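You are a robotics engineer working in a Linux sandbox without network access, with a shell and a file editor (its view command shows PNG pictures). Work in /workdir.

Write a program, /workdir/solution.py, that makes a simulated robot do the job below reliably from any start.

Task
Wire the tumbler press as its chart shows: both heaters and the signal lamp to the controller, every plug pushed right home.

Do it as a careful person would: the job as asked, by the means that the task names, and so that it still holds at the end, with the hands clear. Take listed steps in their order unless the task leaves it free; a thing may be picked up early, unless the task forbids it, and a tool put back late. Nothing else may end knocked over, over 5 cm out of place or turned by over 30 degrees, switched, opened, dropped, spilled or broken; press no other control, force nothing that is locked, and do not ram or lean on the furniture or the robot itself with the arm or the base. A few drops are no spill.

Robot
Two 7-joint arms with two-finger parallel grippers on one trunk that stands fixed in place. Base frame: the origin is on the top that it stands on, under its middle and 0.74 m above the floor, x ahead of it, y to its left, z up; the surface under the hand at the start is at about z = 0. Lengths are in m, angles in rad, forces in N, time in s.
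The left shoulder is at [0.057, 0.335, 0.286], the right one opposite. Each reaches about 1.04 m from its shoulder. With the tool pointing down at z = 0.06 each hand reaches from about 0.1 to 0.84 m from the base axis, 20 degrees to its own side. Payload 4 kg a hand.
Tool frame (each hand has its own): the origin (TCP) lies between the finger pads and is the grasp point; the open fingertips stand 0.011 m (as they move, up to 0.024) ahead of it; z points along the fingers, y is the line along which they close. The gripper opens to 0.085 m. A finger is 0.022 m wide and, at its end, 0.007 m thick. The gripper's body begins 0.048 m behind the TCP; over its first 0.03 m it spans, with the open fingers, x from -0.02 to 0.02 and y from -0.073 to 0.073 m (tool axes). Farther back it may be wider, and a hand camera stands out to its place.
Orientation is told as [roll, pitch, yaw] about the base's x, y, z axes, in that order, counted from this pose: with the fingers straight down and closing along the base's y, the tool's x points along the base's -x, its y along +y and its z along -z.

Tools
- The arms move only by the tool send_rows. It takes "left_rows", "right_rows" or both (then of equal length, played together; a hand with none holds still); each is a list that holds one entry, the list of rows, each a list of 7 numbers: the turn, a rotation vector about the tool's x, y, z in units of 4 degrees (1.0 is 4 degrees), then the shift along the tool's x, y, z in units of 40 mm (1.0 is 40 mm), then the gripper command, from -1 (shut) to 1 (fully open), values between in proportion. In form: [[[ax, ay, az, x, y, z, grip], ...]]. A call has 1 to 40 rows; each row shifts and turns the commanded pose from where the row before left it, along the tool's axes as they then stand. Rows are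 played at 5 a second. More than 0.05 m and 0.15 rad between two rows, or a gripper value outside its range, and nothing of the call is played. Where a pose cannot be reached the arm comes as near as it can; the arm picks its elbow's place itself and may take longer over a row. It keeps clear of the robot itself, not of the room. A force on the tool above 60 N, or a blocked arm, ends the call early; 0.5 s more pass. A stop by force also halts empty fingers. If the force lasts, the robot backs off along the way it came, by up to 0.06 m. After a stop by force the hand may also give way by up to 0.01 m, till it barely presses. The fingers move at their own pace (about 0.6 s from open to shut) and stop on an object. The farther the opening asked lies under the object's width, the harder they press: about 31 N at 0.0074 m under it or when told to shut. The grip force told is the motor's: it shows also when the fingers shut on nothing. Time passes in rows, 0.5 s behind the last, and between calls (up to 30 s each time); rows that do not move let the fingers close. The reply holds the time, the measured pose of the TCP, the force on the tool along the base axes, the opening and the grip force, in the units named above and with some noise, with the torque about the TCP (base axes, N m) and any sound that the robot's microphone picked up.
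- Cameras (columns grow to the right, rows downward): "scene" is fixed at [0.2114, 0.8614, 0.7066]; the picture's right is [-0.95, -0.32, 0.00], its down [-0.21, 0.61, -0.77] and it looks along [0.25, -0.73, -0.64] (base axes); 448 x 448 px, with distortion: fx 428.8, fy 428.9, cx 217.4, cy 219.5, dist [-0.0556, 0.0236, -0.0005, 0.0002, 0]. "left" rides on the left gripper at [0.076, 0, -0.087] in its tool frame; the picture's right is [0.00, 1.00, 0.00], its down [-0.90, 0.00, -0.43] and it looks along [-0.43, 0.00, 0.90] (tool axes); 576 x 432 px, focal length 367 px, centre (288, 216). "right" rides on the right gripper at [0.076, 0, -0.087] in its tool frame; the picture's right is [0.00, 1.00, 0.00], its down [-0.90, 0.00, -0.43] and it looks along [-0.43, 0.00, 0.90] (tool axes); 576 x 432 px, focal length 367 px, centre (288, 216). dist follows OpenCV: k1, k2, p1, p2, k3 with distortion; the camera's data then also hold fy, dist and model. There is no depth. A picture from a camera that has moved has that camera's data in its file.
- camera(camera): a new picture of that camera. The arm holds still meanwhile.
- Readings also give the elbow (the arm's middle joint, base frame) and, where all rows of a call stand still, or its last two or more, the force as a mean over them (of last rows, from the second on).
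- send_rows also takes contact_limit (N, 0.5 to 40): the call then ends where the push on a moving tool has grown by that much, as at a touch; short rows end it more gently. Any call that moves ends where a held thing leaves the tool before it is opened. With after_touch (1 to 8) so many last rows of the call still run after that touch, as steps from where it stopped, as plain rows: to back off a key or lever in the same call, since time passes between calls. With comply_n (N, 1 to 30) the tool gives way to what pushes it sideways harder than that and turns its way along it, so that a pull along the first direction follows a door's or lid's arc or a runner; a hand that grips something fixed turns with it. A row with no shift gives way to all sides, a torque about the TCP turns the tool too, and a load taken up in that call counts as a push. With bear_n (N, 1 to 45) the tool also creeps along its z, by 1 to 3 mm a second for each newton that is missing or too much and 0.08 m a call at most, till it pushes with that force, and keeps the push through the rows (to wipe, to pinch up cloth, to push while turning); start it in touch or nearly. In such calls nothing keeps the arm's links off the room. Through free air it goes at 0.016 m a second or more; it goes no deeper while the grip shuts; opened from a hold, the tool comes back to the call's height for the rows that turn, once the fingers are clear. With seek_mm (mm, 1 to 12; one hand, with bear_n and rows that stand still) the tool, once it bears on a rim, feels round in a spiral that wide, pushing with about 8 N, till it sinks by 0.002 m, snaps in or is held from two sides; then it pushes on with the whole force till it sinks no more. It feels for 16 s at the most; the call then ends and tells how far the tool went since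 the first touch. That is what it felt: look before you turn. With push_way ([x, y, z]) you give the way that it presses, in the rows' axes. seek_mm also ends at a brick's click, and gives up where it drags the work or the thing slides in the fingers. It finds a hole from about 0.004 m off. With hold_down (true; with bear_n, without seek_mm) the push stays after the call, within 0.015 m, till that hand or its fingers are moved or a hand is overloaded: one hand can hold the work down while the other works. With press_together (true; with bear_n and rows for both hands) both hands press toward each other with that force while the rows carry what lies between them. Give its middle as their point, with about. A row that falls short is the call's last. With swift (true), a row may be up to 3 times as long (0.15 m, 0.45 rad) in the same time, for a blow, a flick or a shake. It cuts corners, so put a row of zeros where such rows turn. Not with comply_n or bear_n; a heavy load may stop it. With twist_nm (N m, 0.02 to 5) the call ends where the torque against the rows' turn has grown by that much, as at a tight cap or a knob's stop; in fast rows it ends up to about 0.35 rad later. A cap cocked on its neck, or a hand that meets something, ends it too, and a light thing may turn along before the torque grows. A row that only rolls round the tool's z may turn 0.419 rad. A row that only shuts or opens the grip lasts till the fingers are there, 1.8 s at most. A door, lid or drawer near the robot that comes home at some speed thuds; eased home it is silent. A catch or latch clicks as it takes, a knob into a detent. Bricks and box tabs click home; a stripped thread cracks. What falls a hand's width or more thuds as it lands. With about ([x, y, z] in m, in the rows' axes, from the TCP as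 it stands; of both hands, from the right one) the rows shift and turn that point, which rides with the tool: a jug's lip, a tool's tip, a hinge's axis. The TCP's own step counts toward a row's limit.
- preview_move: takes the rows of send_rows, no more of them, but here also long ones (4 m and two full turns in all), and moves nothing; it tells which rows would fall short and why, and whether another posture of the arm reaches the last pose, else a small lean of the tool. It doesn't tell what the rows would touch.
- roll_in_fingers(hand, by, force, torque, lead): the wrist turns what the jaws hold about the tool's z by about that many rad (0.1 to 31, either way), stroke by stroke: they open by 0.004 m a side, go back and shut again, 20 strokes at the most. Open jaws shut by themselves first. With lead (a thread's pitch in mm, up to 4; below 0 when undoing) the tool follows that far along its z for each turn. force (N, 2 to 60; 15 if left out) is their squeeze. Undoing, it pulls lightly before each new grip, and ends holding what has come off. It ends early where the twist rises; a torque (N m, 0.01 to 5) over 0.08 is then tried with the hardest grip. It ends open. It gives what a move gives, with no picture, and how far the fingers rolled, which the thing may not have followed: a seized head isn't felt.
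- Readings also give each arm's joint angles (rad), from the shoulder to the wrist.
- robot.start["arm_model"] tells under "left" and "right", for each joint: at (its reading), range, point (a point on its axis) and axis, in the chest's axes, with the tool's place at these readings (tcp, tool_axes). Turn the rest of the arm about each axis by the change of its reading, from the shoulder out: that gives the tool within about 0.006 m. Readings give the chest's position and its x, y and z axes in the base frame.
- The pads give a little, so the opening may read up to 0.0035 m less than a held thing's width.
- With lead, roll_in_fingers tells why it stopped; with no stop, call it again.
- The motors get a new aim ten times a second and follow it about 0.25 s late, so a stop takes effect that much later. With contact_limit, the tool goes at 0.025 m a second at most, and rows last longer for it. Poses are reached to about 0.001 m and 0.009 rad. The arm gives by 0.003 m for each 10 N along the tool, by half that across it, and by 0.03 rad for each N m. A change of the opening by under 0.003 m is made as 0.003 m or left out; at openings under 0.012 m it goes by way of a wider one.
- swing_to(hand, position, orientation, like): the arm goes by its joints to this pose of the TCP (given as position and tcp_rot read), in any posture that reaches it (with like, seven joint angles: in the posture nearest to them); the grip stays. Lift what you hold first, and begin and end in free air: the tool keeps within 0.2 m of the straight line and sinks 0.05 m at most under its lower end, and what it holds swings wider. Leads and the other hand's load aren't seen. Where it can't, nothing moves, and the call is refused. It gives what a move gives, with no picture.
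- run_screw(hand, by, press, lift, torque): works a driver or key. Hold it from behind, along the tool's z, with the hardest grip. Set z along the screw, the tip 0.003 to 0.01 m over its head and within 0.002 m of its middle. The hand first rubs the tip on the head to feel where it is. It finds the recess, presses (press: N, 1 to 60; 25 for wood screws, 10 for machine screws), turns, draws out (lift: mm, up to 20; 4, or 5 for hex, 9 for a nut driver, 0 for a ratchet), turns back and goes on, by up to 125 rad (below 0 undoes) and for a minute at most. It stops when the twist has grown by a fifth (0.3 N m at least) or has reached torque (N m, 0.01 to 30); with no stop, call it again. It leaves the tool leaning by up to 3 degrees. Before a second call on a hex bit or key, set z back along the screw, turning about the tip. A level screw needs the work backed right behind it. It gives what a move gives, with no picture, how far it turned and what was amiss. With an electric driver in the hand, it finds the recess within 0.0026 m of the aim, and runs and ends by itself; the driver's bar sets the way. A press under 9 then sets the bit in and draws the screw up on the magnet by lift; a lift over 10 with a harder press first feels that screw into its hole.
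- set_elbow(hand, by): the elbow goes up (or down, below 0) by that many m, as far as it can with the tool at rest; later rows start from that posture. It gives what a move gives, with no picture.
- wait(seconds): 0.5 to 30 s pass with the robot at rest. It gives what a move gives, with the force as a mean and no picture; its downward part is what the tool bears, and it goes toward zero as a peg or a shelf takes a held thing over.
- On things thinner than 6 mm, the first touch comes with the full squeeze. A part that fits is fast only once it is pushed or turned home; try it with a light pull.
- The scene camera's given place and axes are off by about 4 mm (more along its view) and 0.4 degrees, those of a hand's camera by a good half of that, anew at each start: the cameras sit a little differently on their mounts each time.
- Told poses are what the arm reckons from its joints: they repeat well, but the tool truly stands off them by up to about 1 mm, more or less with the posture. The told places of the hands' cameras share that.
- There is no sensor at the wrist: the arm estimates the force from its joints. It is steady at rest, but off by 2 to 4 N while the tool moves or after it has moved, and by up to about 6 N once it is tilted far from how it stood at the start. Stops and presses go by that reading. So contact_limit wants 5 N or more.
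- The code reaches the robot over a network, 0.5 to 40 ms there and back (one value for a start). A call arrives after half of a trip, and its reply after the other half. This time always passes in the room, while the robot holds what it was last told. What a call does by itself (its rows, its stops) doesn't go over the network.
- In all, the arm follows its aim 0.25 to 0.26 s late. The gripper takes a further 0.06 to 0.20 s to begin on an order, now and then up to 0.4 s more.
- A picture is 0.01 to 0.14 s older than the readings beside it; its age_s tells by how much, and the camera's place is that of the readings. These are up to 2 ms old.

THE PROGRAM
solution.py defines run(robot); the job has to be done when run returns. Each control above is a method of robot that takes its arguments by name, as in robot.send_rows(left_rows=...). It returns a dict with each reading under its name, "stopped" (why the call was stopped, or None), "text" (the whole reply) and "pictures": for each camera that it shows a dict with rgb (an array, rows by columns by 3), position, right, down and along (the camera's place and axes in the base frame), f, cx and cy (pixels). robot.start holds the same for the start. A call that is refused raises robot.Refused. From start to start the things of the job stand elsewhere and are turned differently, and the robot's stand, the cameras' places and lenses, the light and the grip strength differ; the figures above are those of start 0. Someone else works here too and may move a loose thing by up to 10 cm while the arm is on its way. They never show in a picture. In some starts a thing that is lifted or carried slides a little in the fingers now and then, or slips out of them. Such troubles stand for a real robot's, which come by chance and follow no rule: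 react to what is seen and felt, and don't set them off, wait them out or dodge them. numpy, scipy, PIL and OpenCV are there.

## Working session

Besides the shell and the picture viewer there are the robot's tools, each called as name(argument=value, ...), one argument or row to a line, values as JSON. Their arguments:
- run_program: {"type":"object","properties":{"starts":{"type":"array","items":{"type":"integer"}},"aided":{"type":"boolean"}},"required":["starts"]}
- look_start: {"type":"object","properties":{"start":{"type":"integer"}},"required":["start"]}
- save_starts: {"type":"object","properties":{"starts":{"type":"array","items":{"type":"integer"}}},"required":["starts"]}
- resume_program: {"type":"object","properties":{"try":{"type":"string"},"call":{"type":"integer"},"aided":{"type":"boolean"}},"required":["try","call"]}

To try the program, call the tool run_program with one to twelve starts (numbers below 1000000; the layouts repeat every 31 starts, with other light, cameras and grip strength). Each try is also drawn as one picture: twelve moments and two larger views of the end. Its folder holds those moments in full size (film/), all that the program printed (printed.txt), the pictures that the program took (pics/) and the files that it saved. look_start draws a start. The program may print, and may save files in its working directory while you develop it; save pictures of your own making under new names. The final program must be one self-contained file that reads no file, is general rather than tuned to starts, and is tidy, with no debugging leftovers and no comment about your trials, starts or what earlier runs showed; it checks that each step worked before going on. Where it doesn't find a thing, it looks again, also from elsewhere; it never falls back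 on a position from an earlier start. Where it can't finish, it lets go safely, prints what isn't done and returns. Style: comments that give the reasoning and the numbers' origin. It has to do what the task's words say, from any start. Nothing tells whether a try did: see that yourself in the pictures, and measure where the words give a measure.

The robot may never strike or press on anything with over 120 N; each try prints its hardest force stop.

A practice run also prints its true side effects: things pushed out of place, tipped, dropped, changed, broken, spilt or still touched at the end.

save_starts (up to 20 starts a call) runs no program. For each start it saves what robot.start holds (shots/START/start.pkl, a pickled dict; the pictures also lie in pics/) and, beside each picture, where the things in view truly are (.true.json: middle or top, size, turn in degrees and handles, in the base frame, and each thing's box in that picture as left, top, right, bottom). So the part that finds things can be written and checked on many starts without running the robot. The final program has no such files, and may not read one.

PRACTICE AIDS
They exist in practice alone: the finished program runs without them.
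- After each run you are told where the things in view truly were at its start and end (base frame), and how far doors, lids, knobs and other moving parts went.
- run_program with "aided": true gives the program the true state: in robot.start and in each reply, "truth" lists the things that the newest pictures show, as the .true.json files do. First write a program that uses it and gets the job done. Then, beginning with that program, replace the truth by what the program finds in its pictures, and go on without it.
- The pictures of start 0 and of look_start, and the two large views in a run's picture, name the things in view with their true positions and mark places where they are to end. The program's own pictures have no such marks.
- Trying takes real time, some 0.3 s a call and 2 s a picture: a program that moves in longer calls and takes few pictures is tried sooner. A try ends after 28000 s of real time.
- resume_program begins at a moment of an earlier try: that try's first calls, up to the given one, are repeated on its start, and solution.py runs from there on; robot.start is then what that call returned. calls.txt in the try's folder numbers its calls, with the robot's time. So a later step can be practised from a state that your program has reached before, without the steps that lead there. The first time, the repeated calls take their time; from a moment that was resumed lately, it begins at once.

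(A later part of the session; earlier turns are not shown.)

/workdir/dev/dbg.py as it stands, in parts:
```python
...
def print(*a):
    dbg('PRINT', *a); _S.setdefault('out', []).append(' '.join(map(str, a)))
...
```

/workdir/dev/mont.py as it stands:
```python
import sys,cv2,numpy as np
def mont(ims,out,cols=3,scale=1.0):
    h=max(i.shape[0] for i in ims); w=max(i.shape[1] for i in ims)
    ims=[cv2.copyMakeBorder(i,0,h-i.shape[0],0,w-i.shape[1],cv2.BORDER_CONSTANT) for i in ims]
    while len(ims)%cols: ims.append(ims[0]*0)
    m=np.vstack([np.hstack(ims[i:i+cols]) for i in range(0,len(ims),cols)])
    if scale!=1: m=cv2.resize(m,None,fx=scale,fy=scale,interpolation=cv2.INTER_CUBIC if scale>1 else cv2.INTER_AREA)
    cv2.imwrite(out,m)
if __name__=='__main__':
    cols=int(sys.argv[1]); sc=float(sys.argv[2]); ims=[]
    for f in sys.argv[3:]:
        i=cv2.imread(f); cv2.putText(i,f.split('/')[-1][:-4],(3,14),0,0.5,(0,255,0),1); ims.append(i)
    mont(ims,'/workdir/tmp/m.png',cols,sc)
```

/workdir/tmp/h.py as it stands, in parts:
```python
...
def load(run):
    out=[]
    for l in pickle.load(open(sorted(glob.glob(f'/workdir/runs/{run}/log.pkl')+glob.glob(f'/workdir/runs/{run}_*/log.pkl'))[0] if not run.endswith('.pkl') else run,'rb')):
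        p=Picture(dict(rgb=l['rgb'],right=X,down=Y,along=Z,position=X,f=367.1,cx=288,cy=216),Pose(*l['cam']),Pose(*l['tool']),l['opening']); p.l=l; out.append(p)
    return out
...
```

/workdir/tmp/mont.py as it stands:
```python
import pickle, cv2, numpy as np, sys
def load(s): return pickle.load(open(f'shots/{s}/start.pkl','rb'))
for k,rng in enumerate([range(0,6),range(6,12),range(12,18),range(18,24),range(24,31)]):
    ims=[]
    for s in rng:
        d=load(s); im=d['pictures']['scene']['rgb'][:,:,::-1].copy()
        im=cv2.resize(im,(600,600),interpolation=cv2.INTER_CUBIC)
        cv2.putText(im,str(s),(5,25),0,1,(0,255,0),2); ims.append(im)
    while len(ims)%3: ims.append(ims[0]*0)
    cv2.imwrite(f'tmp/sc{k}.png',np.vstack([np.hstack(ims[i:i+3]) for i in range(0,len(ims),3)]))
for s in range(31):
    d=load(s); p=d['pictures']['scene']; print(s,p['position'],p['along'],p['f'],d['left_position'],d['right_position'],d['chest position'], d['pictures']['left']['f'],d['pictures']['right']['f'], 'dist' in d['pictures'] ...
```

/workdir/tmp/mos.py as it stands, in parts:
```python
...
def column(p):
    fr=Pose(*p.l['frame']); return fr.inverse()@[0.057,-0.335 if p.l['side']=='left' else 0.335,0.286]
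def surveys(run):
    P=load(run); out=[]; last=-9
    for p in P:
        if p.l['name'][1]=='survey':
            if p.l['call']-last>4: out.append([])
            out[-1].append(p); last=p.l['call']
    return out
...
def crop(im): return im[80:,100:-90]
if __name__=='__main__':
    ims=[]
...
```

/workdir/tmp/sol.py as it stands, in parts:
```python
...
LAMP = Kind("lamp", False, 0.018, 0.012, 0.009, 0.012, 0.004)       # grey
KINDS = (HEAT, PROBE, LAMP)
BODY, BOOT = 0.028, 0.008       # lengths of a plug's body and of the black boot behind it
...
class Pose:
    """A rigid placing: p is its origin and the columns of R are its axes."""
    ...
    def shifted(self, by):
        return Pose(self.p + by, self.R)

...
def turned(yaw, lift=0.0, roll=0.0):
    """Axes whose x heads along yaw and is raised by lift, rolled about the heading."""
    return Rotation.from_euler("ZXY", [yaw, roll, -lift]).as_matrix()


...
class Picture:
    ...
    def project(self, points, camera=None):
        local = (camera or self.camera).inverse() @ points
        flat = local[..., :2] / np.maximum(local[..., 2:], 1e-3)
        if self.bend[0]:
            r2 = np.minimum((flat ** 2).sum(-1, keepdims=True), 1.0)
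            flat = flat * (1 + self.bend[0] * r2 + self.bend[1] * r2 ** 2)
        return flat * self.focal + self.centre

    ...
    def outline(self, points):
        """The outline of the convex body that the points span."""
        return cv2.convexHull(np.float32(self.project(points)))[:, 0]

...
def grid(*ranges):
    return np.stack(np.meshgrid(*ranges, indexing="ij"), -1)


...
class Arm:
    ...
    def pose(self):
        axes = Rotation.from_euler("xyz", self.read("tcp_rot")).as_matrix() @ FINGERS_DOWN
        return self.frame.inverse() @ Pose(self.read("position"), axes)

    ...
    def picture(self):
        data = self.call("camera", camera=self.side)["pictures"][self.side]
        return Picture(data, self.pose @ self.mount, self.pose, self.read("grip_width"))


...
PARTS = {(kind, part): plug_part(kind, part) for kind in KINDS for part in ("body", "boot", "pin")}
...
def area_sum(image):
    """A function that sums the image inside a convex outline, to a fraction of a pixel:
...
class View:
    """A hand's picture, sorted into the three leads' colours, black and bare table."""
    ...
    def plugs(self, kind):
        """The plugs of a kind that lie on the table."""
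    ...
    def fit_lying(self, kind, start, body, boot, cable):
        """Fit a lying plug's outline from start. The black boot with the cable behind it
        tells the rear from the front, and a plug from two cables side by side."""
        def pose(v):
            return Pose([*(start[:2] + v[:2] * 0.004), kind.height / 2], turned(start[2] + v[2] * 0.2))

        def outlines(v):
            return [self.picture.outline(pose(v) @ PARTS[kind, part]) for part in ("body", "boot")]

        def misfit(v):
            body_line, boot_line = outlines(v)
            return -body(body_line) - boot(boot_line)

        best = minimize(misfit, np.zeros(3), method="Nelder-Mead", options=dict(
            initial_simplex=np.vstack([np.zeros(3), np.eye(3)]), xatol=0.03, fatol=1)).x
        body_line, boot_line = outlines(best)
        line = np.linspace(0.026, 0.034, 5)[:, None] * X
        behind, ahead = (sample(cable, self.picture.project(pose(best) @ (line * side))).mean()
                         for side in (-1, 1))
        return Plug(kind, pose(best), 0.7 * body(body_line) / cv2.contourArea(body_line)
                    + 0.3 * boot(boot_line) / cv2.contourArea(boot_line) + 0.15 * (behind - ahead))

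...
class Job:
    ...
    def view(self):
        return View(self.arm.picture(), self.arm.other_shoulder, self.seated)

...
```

View /workdir/tmp/m.png

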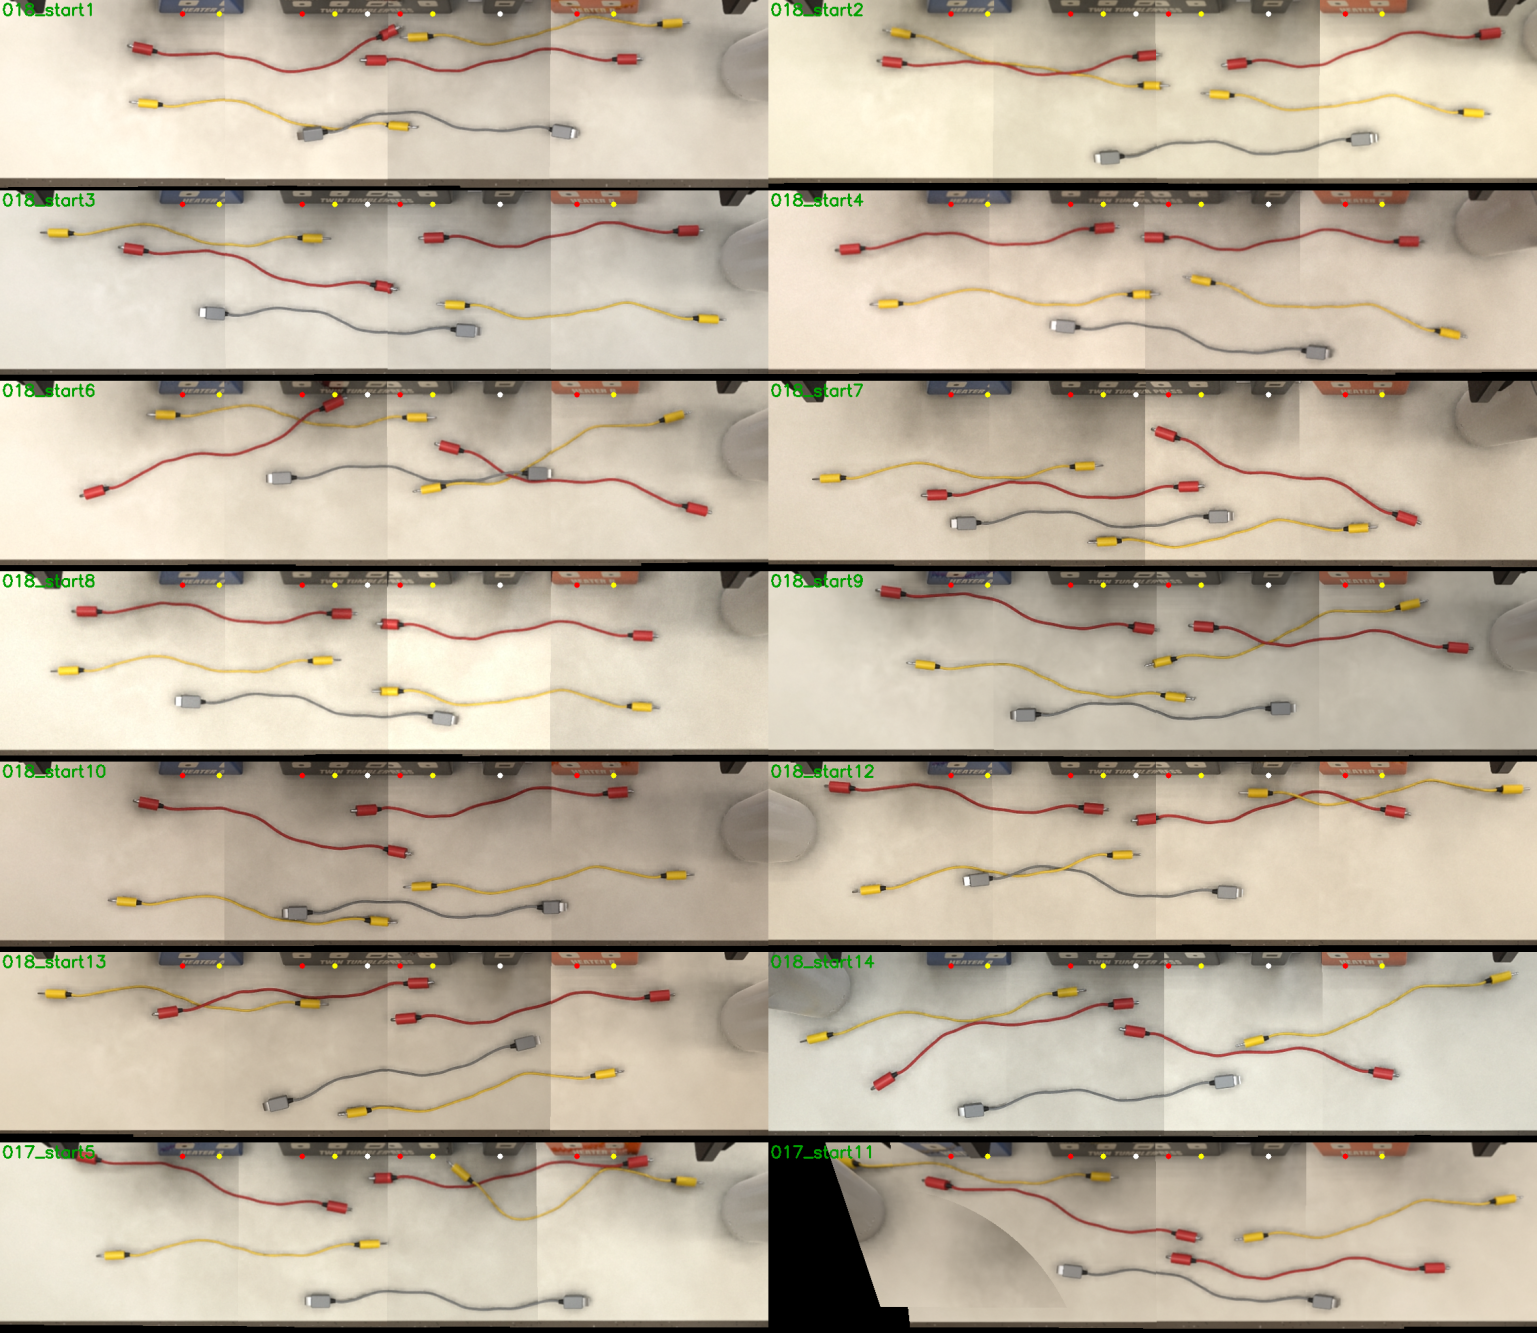

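```bash
cd /workdir
cd tmp && cat > st.py <<'E'
from h import *
ims=[]
for r in sys.argv[1:]:
  for p in load(r):
    if p.l['name'][0]=='plug_in':
        e=p.l['extra']; held=Pose(*e['held']); k=next(k for k in KINDS if k.name==e['kind']); P=p.tool@held
        im=cv2.resize(p.rgb[...,::-1],None,fx=2,fy=2,interpolation=cv2.INTER_CUBIC)
        for part in('body','boot','pin'): cv2.polylines(im,[np.int32((p.outline(P@PARTS[k,part])*2+.5)*16)],True,(0,255,0),1,cv2.LINE_AA,4)
        c=P@[(k.pin-BOOT)/2,0,0]; t=min(p.l['truth'],key=lambda t:np.linalg.norm(t[1]-c))
        im=im[320:720,440:712].copy(); cv2.putText(im,f"{p.l['call']} {((t[1]-c)*1000).round(1)} t{t[3]}",(3,18),0,0.55,(255,80,0),2); ims.append(im)
mont(ims[:18],'/workdir/tmp/m.png',6,0.9)
E
python3 st.py 015_start0 015_start11
```

```text
(no output)
```

View /workdir/tmp/m.png

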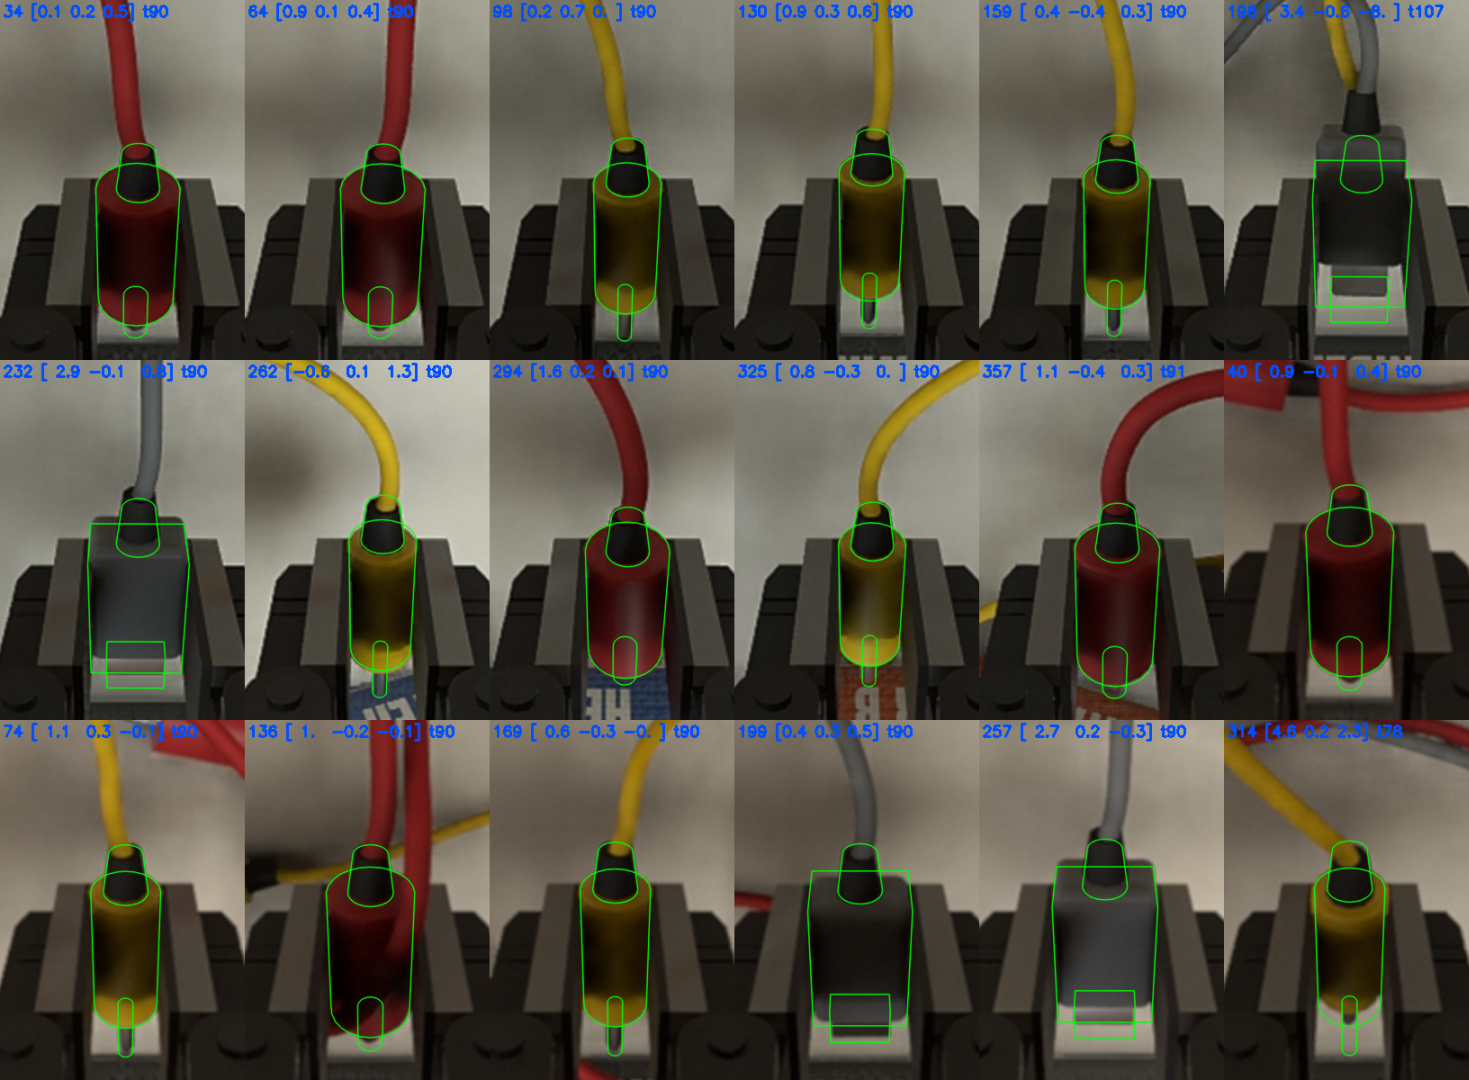

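```bash
cd /workdir/tmp && cat > ed.py <<'E'
from mos import *
def flux(view,light,cap=0.12):
    gx,gy=(cv2.Sobel(light,cv2.CV_32F,*d,scale=1/8) for d in((1,0),(0,1)))
    k=~view.fingers/np.maximum(np.hypot(gx,gy)/cap,1)/cap
    return area_sum(np.gradient(gx*k,axis=1)+np.gradient(gy*k,axis=0))
def edge_score(view,kind):
    body,boot=flux(view,view.rgb.min(2)),flux(view,view.rgb.max(2))
    return lambda pose: body(view.picture.outline(pose@PARTS[kind,'body']))+boot(view.picture.outline(pose@PARTS[kind,'boot']))
def nm(f,s=1.):
    return minimize(f,np.zeros(3),method="Nelder-Mead",options=dict(initial_simplex=np.vstack([np.zeros(3),np.eye(3)*s]),xatol=0.03,fatol=0.1))
if __name__=='__main__':
  for r in sys.argv[1:]:
    for p in load(r):
        if p.l['name'][1]=='pick_up':
            v=View(p,column(p)); aim=p.tool@[0,0,0.05]
            pl=[q for k in KINDS for q in v.plugs(k)]
            if not pl: continue
            q=min(pl,key=lambda q:np.linalg.norm(q.pose.p-aim)); k=q.kind
            if np.linalg.norm(q.pose.p-aim)>0.02: continue
            sc=edge_score(v,k); f=lambda u:q.pose@Pose([u[0]*.001,u[1]*.001,0],turned(u[2]*.05))
            b=nm(lambda u:-sc(f(u)),1.5).x
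            out=[]
            for P in(q.pose,f(b)):
                c=P@[(k.pin-BOOT)/2,0,0]; t=min(p.l['truth'],key=lambda t:np.linalg.norm(t[1]-c)); out.append(f"{((t[1]-c)@P.R*1000).round(1)} {(t[2]-math.degrees(P.heading)+90)%180-90:.0f}")
            print(p.l['call'],k.name,*out,t[3])
E
python3 ed.py 015_start0 015_start11
```

```text
28 heat [-0.5 -0.7  0.2] -0 [-0.2 -0.7  0.2] -0 90
57 heat [-0.8 -0.2  0.2] 0 [-0.8 -0.1  0.2] -0 90
89 probe [0.1 0.3 0.7] -0 [0.5 0.3 0.7] -0 90
120 probe [-0.3 -0.2  0.7] -1 [0.4 0.4 0.7] 1 90
149 probe [-0.3  0.4  0.7] -0 [0.2 0.2 0.7] 0 90
189 lamp [-2.2  0.   3. ] 1 [-4.4  0.   3. ] 1 85
225 lamp [-3.1 -0.5 -0. ] 0 [-4.5  0.3 -0. ] 0 90
256 probe [-0.9 -0.1  0.7] -1 [-1.  -0.1  0.7] -1 90
285 heat [-0.2 -0.1  0.2] 0 [-0.  -0.1  0.2] 0 90
319 probe [-0.6  0.   0.7] 0 [-0.  -0.   0.7] -0 90
350 heat [-1.1  0.5  0.2] 0 [-0.7  0.6  0.2] 0 90
34 heat [-1.5  0.   0.3] -0 [-1.2  0.   0.3] -0 90
68 probe [-1.  -0.1  0.8] -0 [-0.6 -0.3  0.8] -1 90
106 probe [-0.2  0.7 -0.2] -0 [ 0.7  0.2 -0.2] -0 90
130 heat [-0.2  0.   0.3] 1 [ 0.4 -0.2  0.3] -0 90
163 probe [-0.9  0.2  0.8] -0 [-0.5  0.2  0.8] -0 90
193 lamp [-0.9  0.2  0. ] 0 [-0.4 -0.   0. ] -0 90
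226 heat [-0.9 -2.4  4.3] 18 [ 0.6 -2.8  4.3] 17 70
249 lamp [-2.4  0.1  0. ] 1 [1.9 0.7 0. ] 1 90
283 heat [-0.6  0.3  0.3] -1 [0.1 0.3 0.3] -0 90
308 probe [-4.  -0.5  2.8] 7 [-4.  -0.5  2.8] 6 78
366 probe [-0.7  0.4 -0.2] 0 [ 0.2  0.4 -0.2] 0 90
407 probe [-6.8 -1.  12.8] 0 [-6.8 -2.  12.8] -0 106
425 heat [ 0.7 -6.4  9.3] -8 [ 0.6 -6.9  9.3] -7 110
446 probe [0.1 0.6 0.8] 0 [0.4 0.6 0.8] -0 90
483 heat [-0.9 -0.1  0.3] 1 [-0.8 -0.   0.3] -0 90
522 heat [-1.4  0.5  3.3] -8 [-1.1  2.9  3.3] -3 77
543 heat [-2.9 -0.6  2.3] 2 [-4.4 -0.2  2.3] 3 81
613 probe [-0.4 -0.5  0.8] 0 [ 0.1 -0.2  0.8] 1 90
675 probe [-0.7 -0.7 -0.2] -0 [-0.2 -0.6 -0.2] -0 90
712 probe [-14.9   1.4   1.8] -11 [-15.1   1.8   1.8] -13 90
730 probe [-14.7   1.2   1.8] -10 [-14.6   1.3   1.8] -10 90
748 probe [-14.9   1.    1.8] -10 [-15.    2.    1.8] -13 90
766 probe [-15.1   1.3   1.8] -12 [-14.    4.4   1.8] -19 90
784 probe [-14.6   0.8   1.8] -10 [-14.6   2.    1.8] -13 90
802 probe [-1.2  0.6  1.8] 4 [-2.   0.1  1.8] 3 90
820 probe [-1.5  2.9  1.8] 11 [-1.9  4.1  1.8] 14 90
838 probe [-14.8   1.    1.8] -11 [-14.9   1.2   1.8] -12 90
856 probe [-14.7   1.1   1.8] -10 [-14.7   1.5   1.8] -11 90
874 probe [-14.5   0.8   1.8] -10 [-14.3   1.8   1.8] -12 90
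```

```bash
cd /workdir/tmp && cat > t1.py <<'E'
from ed import *
ims=[]
for r,calls in(('015_start0',(189,225)),('015_start11',(193,249))):
  for p in load(r):
    if p.l['call'] in calls:
        v=View(p,column(p)); aim=p.tool@[0,0,0.05]; k=LAMP
        q=min(v.plugs(k),key=lambda q:np.linalg.norm(q.pose.p-aim))
        c=q.pose@[(k.pin-BOOT)/2,0,0]; t=min(p.l['truth'],key=lambda t:np.linalg.norm(t[1]-c)); P=q.pose.shifted(t[1]-c)
        for src in(p.rgb[...,::-1],g8(v.colour[LAMP])):
            im=cv2.resize(src,None,fx=3,fy=3,interpolation=cv2.INTER_CUBIC)
            for part in('body','boot','pin'): cv2.polylines(im,[np.int32((p.outline(P@PARTS[k,part])*3+1)*16)],True,(0,255,0),1,cv2.LINE_AA,4)
            u,w=np.int32(p.project(P.p)*3); ims.append(im[w-190:w+170,u-100:u+100])
mont(ims,'/workdir/tmp/m.png',8,1)
E
python3 t1.py
```

```text
(no output)
```

View /workdir/tmp/m.png

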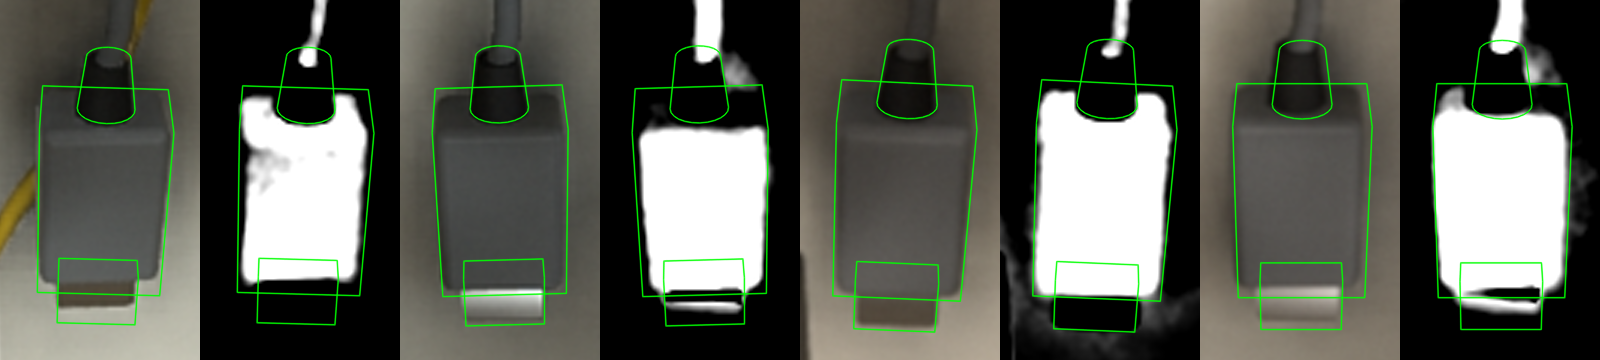

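```bash
cd /workdir/tmp && cat > ed2.py <<'E'
from ed import *
def rounded(k):
    if k.round:
        return np.array([(x,math.cos(a)*r,math.sin(a)*r) for x,r in((-.014,k.width/2-.001),(-.013,k.width/2),(.013,k.width/2),(.014,k.width/2-.001)) for a in np.arange(24)*math.pi/12])
    h=np.array([.014,.009,.006]); return np.array([s*(h-.0013*(1-e)) for s in itertools.product((-1,1),repeat=3) for e in np.eye(3)])
def nose(k):
    p=PARTS[k,'pin'].copy(); base=p[:,0]<.0141; p[base,2]=k.height/2-.001; return p
def edge_score(view,kind):
    body,boot=flux(view,view.rgb.min(2)),flux(view,view.rgb.max(2)); o=view.picture.outline; B=rounded(kind); N=nose(kind)
    return lambda pose: body(o(pose@B))+boot(o(pose@PARTS[kind,'boot']))+max(0,body(o(pose@N)))
if __name__=='__main__':
 for r in sys.argv[2:]:
  for p in load(r):
    if sys.argv[1]=='hover' and p.l['name'][1]=='pick_up' and p.l['call']<700:
            v=View(p,column(p)); aim=p.tool@[0,0,0.05]
            pl=[q for k in KINDS for q in v.plugs(k)]
            if not pl: continue
            q=min(pl,key=lambda q:np.linalg.norm(q.pose.p-aim)); k=q.kind
            if np.linalg.norm(q.pose.p-aim)>0.02 or k is not LAMP: continue
            sc=edge_score(v,k); f=lambda u:q.pose@Pose([u[0]*.001,u[1]*.001,0],turned(u[2]*.05))
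            print([round(sc(f([a,0,0]))) for a in range(-6,7)])
            b=nm(lambda u:-sc(f(u)),1.5).x
            out=[]
            for P in(q.pose,f(b)):
                c=P@[(k.pin-BOOT)/2,0,0]; t=min(p.l['truth'],key=lambda t:np.linalg.norm(t[1]-c)); out.append(f"{((t[1]-c)@P.R*1000).round(1)} {(t[2]-math.degrees(P.heading)+90)%180-90:.0f}")
            print(p.l['call'],k.name,*out,t[3])
    if sys.argv[1]=='held' and p.l['name'][0]=='plug_in':
        e=p.l['extra']; held=Pose(*e['held']); k=next(k for k in KINDS if k.name==e['kind']); P=p.tool@held
        v=View(p,column(p)); sc=edge_score(v,k); t0=time.time()
        f=lambda u:P@Pose([u[0]*.001,0,u[1]*.001],turned(0,u[2]*.04))
        cost=lambda u:-sc(f(u))+np.sqrt(1+(u**2)@[1.5,1,.7])*3
        G=grid(np.arange(-6,6.1,2),np.arange(-8,4.1,2),np.arange(-9,9.1,1.5)).reshape(-1,3); c=np.array([cost(u) for u in G])
        fits=[minimize(cost,u,method="Nelder-Mead",options=dict(initial_simplex=u+np.vstack([np.zeros(3),np.eye(3)]),xatol=0.05,fatol=0.1)) for u in G[np.argsort(c)[:3]]]
        b=min(fits,key=lambda r:r.fun).x; out=[]
        for Q in(P,f(b)):
            c=Q@[(k.pin-BOOT)/2,0,0]; t=min(p.l['truth'],key=lambda t:np.linalg.norm(t[1]-c)); out.append(f"{((t[1]-c)*1000).round(1)[::2]}")
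        print(p.l['call'],k.name,*out,'tilt',t[3]-90,'est',round(math.degrees(b[2]*.04),1),'score',round(sc(P)),round(sc(f(b))),round(time.time()-t0,1))
E
python3 ed2.py hover 015_start0 015_start11;python3 ed2.py held 015_start0 015_start11 012_start0
```

```text
[54, 65, 90, 100, 100, 97, 104, 90, 74, 80, 70, 48, 36]
189 lamp [-2.2  0.   3. ] 1 [-2.4 -0.   3. ] 1 85
[32, 36, 58, 76, 41, 30, 24, 11, 6, 1, 1, 3, 4]
225 lamp [-3.1 -0.5 -0. ] 0 [-0.3  0.3 -0. ] 1 90
[65, 72, 78, 97, 124, 140, 134, 111, 98, 74, 62, 72, 70]
193 lamp [-0.9  0.2  0. ] 0 [-0.1 -0.   0. ] -0 90
[37, 44, 71, 92, 56, 47, 30, 18, 5, 14, 7, 12, 12]
249 lamp [-2.4  0.1  0. ] 1 [0.6 0.7 0. ] 1 90
34 heat [0.1 0.5] [-0.7 -0.4] tilt 0 est 2.1 score 104 123 0.2
64 heat [0.9 0.4] [ 0.3 -0.6] tilt 0 est 2.1 score 113 128 0.2
98 probe [0.2 0. ] [ 0.  -0.4] tilt 0 est 1.6 score 132 139 0.2
130 probe [0.9 0.6] [0.3 0.7] tilt 0 est 0.7 score 108 133 0.2
159 probe [0.4 0.3] [-0.1  0.2] tilt 0 est 1.5 score 114 137 0.3
196 lamp [ 3.4 -8. ] [0.4 0.6] tilt 17 est 13.3 score 0 159 0.2
232 lamp [2.9 0.8] [-0.1  0.6] tilt 0 est -2.3 score 29 142 0.2
262 probe [-0.6  1.3] [-0.3  0.6] tilt 0 est 2.0 score 110 130 0.2
294 heat [1.6 0.1] [ 1.2 -0.1] tilt 0 est 1.9 score 85 101 0.2
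325 probe [0.8 0. ] [0.7 0.2] tilt 0 est 0.3 score 93 102 0.2
357 heat [1.1 0.3] [ 0.1 -0.3] tilt 1 est 2.3 score 85 118 0.2
40 heat [0.9 0.4] [ 0.3 -0.6] tilt 0 est 2.2 score 106 120 0.2
74 probe [ 1.1 -0.1] [ 0.8 -0.2] tilt 0 est 1.7 score 128 141 0.2
136 heat [ 1.  -0.1] [ 0.7 -0.9] tilt 0 est 3.2 score 86 97 0.2
169 probe [ 0.6 -0. ] [ 0.3 -0.2] tilt 0 est 0.9 score 132 139 0.2
199 lamp [0.4 0.5] [0.2 0.5] tilt 0 est -2.2 score 107 133 0.2
257 lamp [ 2.7 -0.3] [0.  0.1] tilt 0 est -2.3 score 41 149 0.3
314 probe [4.6 2.3] [1.4 1.3] tilt -12 est -11.6 score 68 139 0.2
372 probe [0.9 0.7] [0.5 0.3] tilt 1 est 2.0 score 132 148 0.2
452 probe [-0.  -0.2] [-0.  -0.7] tilt 0 est 2.0 score 125 132 0.2
490 heat [1.2 0.3] [ 0.8 -0.5] tilt 1 est 2.5 score 106 114 0.2
549 heat [1.7 3.7] [0.4 0.9] tilt -8 est -7.3 score 67 114 0.2
620 probe [0.5 0.3] [0.7 0.1] tilt 0 est 1.1 score 141 145 0.2
681 probe [1.  1.4] [1.1 1.2] tilt 0 est 1.3 score 138 143 0.2
34 heat [-0.1  0.1] [-0.4 -0.7] tilt 0 est 2.2 score 120 137 0.2
36 heat [0.2 0.5] [-0.2  0. ] tilt 0 est 2.5 score 105 122 0.2
58 heat [0.6 0.5] [ 0.4 -0.7] tilt 0 est 1.7 score 108 128 0.2
60 heat [0.1 0.6] [-0.7 -0.9] tilt 0 est 2.1 score 105 125 0.3
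81 probe [0.4 0.5] [0.4 0. ] tilt 1 est 2.9 score 127 142 0.2
83 probe [-0.1  0.2] [-0.1 -0.5] tilt 1 est 3.8 score 115 135 0.3
107 probe [ 0.  -0.1] [ 0.  -0.5] tilt 0 est 1.7 score 95 115 0.3
109 probe [1.  0.3] [0.4 0.4] tilt 0 est 0.3 score 115 135 0.3
132 lamp [-0.5  2.5] [-0.7  1.7] tilt -4 est -5.8 score 67 134 0.2
134 lamp [0.6 2.9] [0.4 1.7] tilt -4 est -5.9 score 50 132 0.2
192 lamp [-1.4 -0.3] [-0.8  1.4] tilt 0 est -1.3 score 39 139 0.3
194 lamp [2.8 0.1] [0.4 0.4] tilt 1 est -2.0 score 33 135 0.2
225 probe [0.3 0.7] [0.3 0.7] tilt 0 est -0.2 score 139 146 0.2
227 probe [-0.3  0. ] [-0.5 -0.5] tilt 0 est 2.7 score 121 132 0.2
264 probe [-0.   0.2] [-0.1 -0.6] tilt 1 est 1.6 score 113 126 0.2
266 probe [-0.6  0.4] [-0.4 -0.5] tilt 1 est 3.0 score 116 131 0.3
299 heat [ 0.1 -0. ] [ 0.  -0.7] tilt -1 est 0.1 score 141 147 0.2
301 heat [0.4 1.2] [0.5 0.6] tilt 2 est 2.6 score 96 102 0.2
341 probe [0.3 0. ] [0.3 0.2] tilt 0 est 1.6 score 92 130 0.2
343 probe [1.3 0. ] [0.6 0.4] tilt 0 est 0.9 score 58 105 0.2
370 heat [-1.6 -0.3] [-0.3 -1.5] tilt 0 est 1.7 score 86 136 0.3
372 heat [2.4 0.2] [-0.1 -0.9] tilt 0 est 1.7 score 73 126 0.2
```

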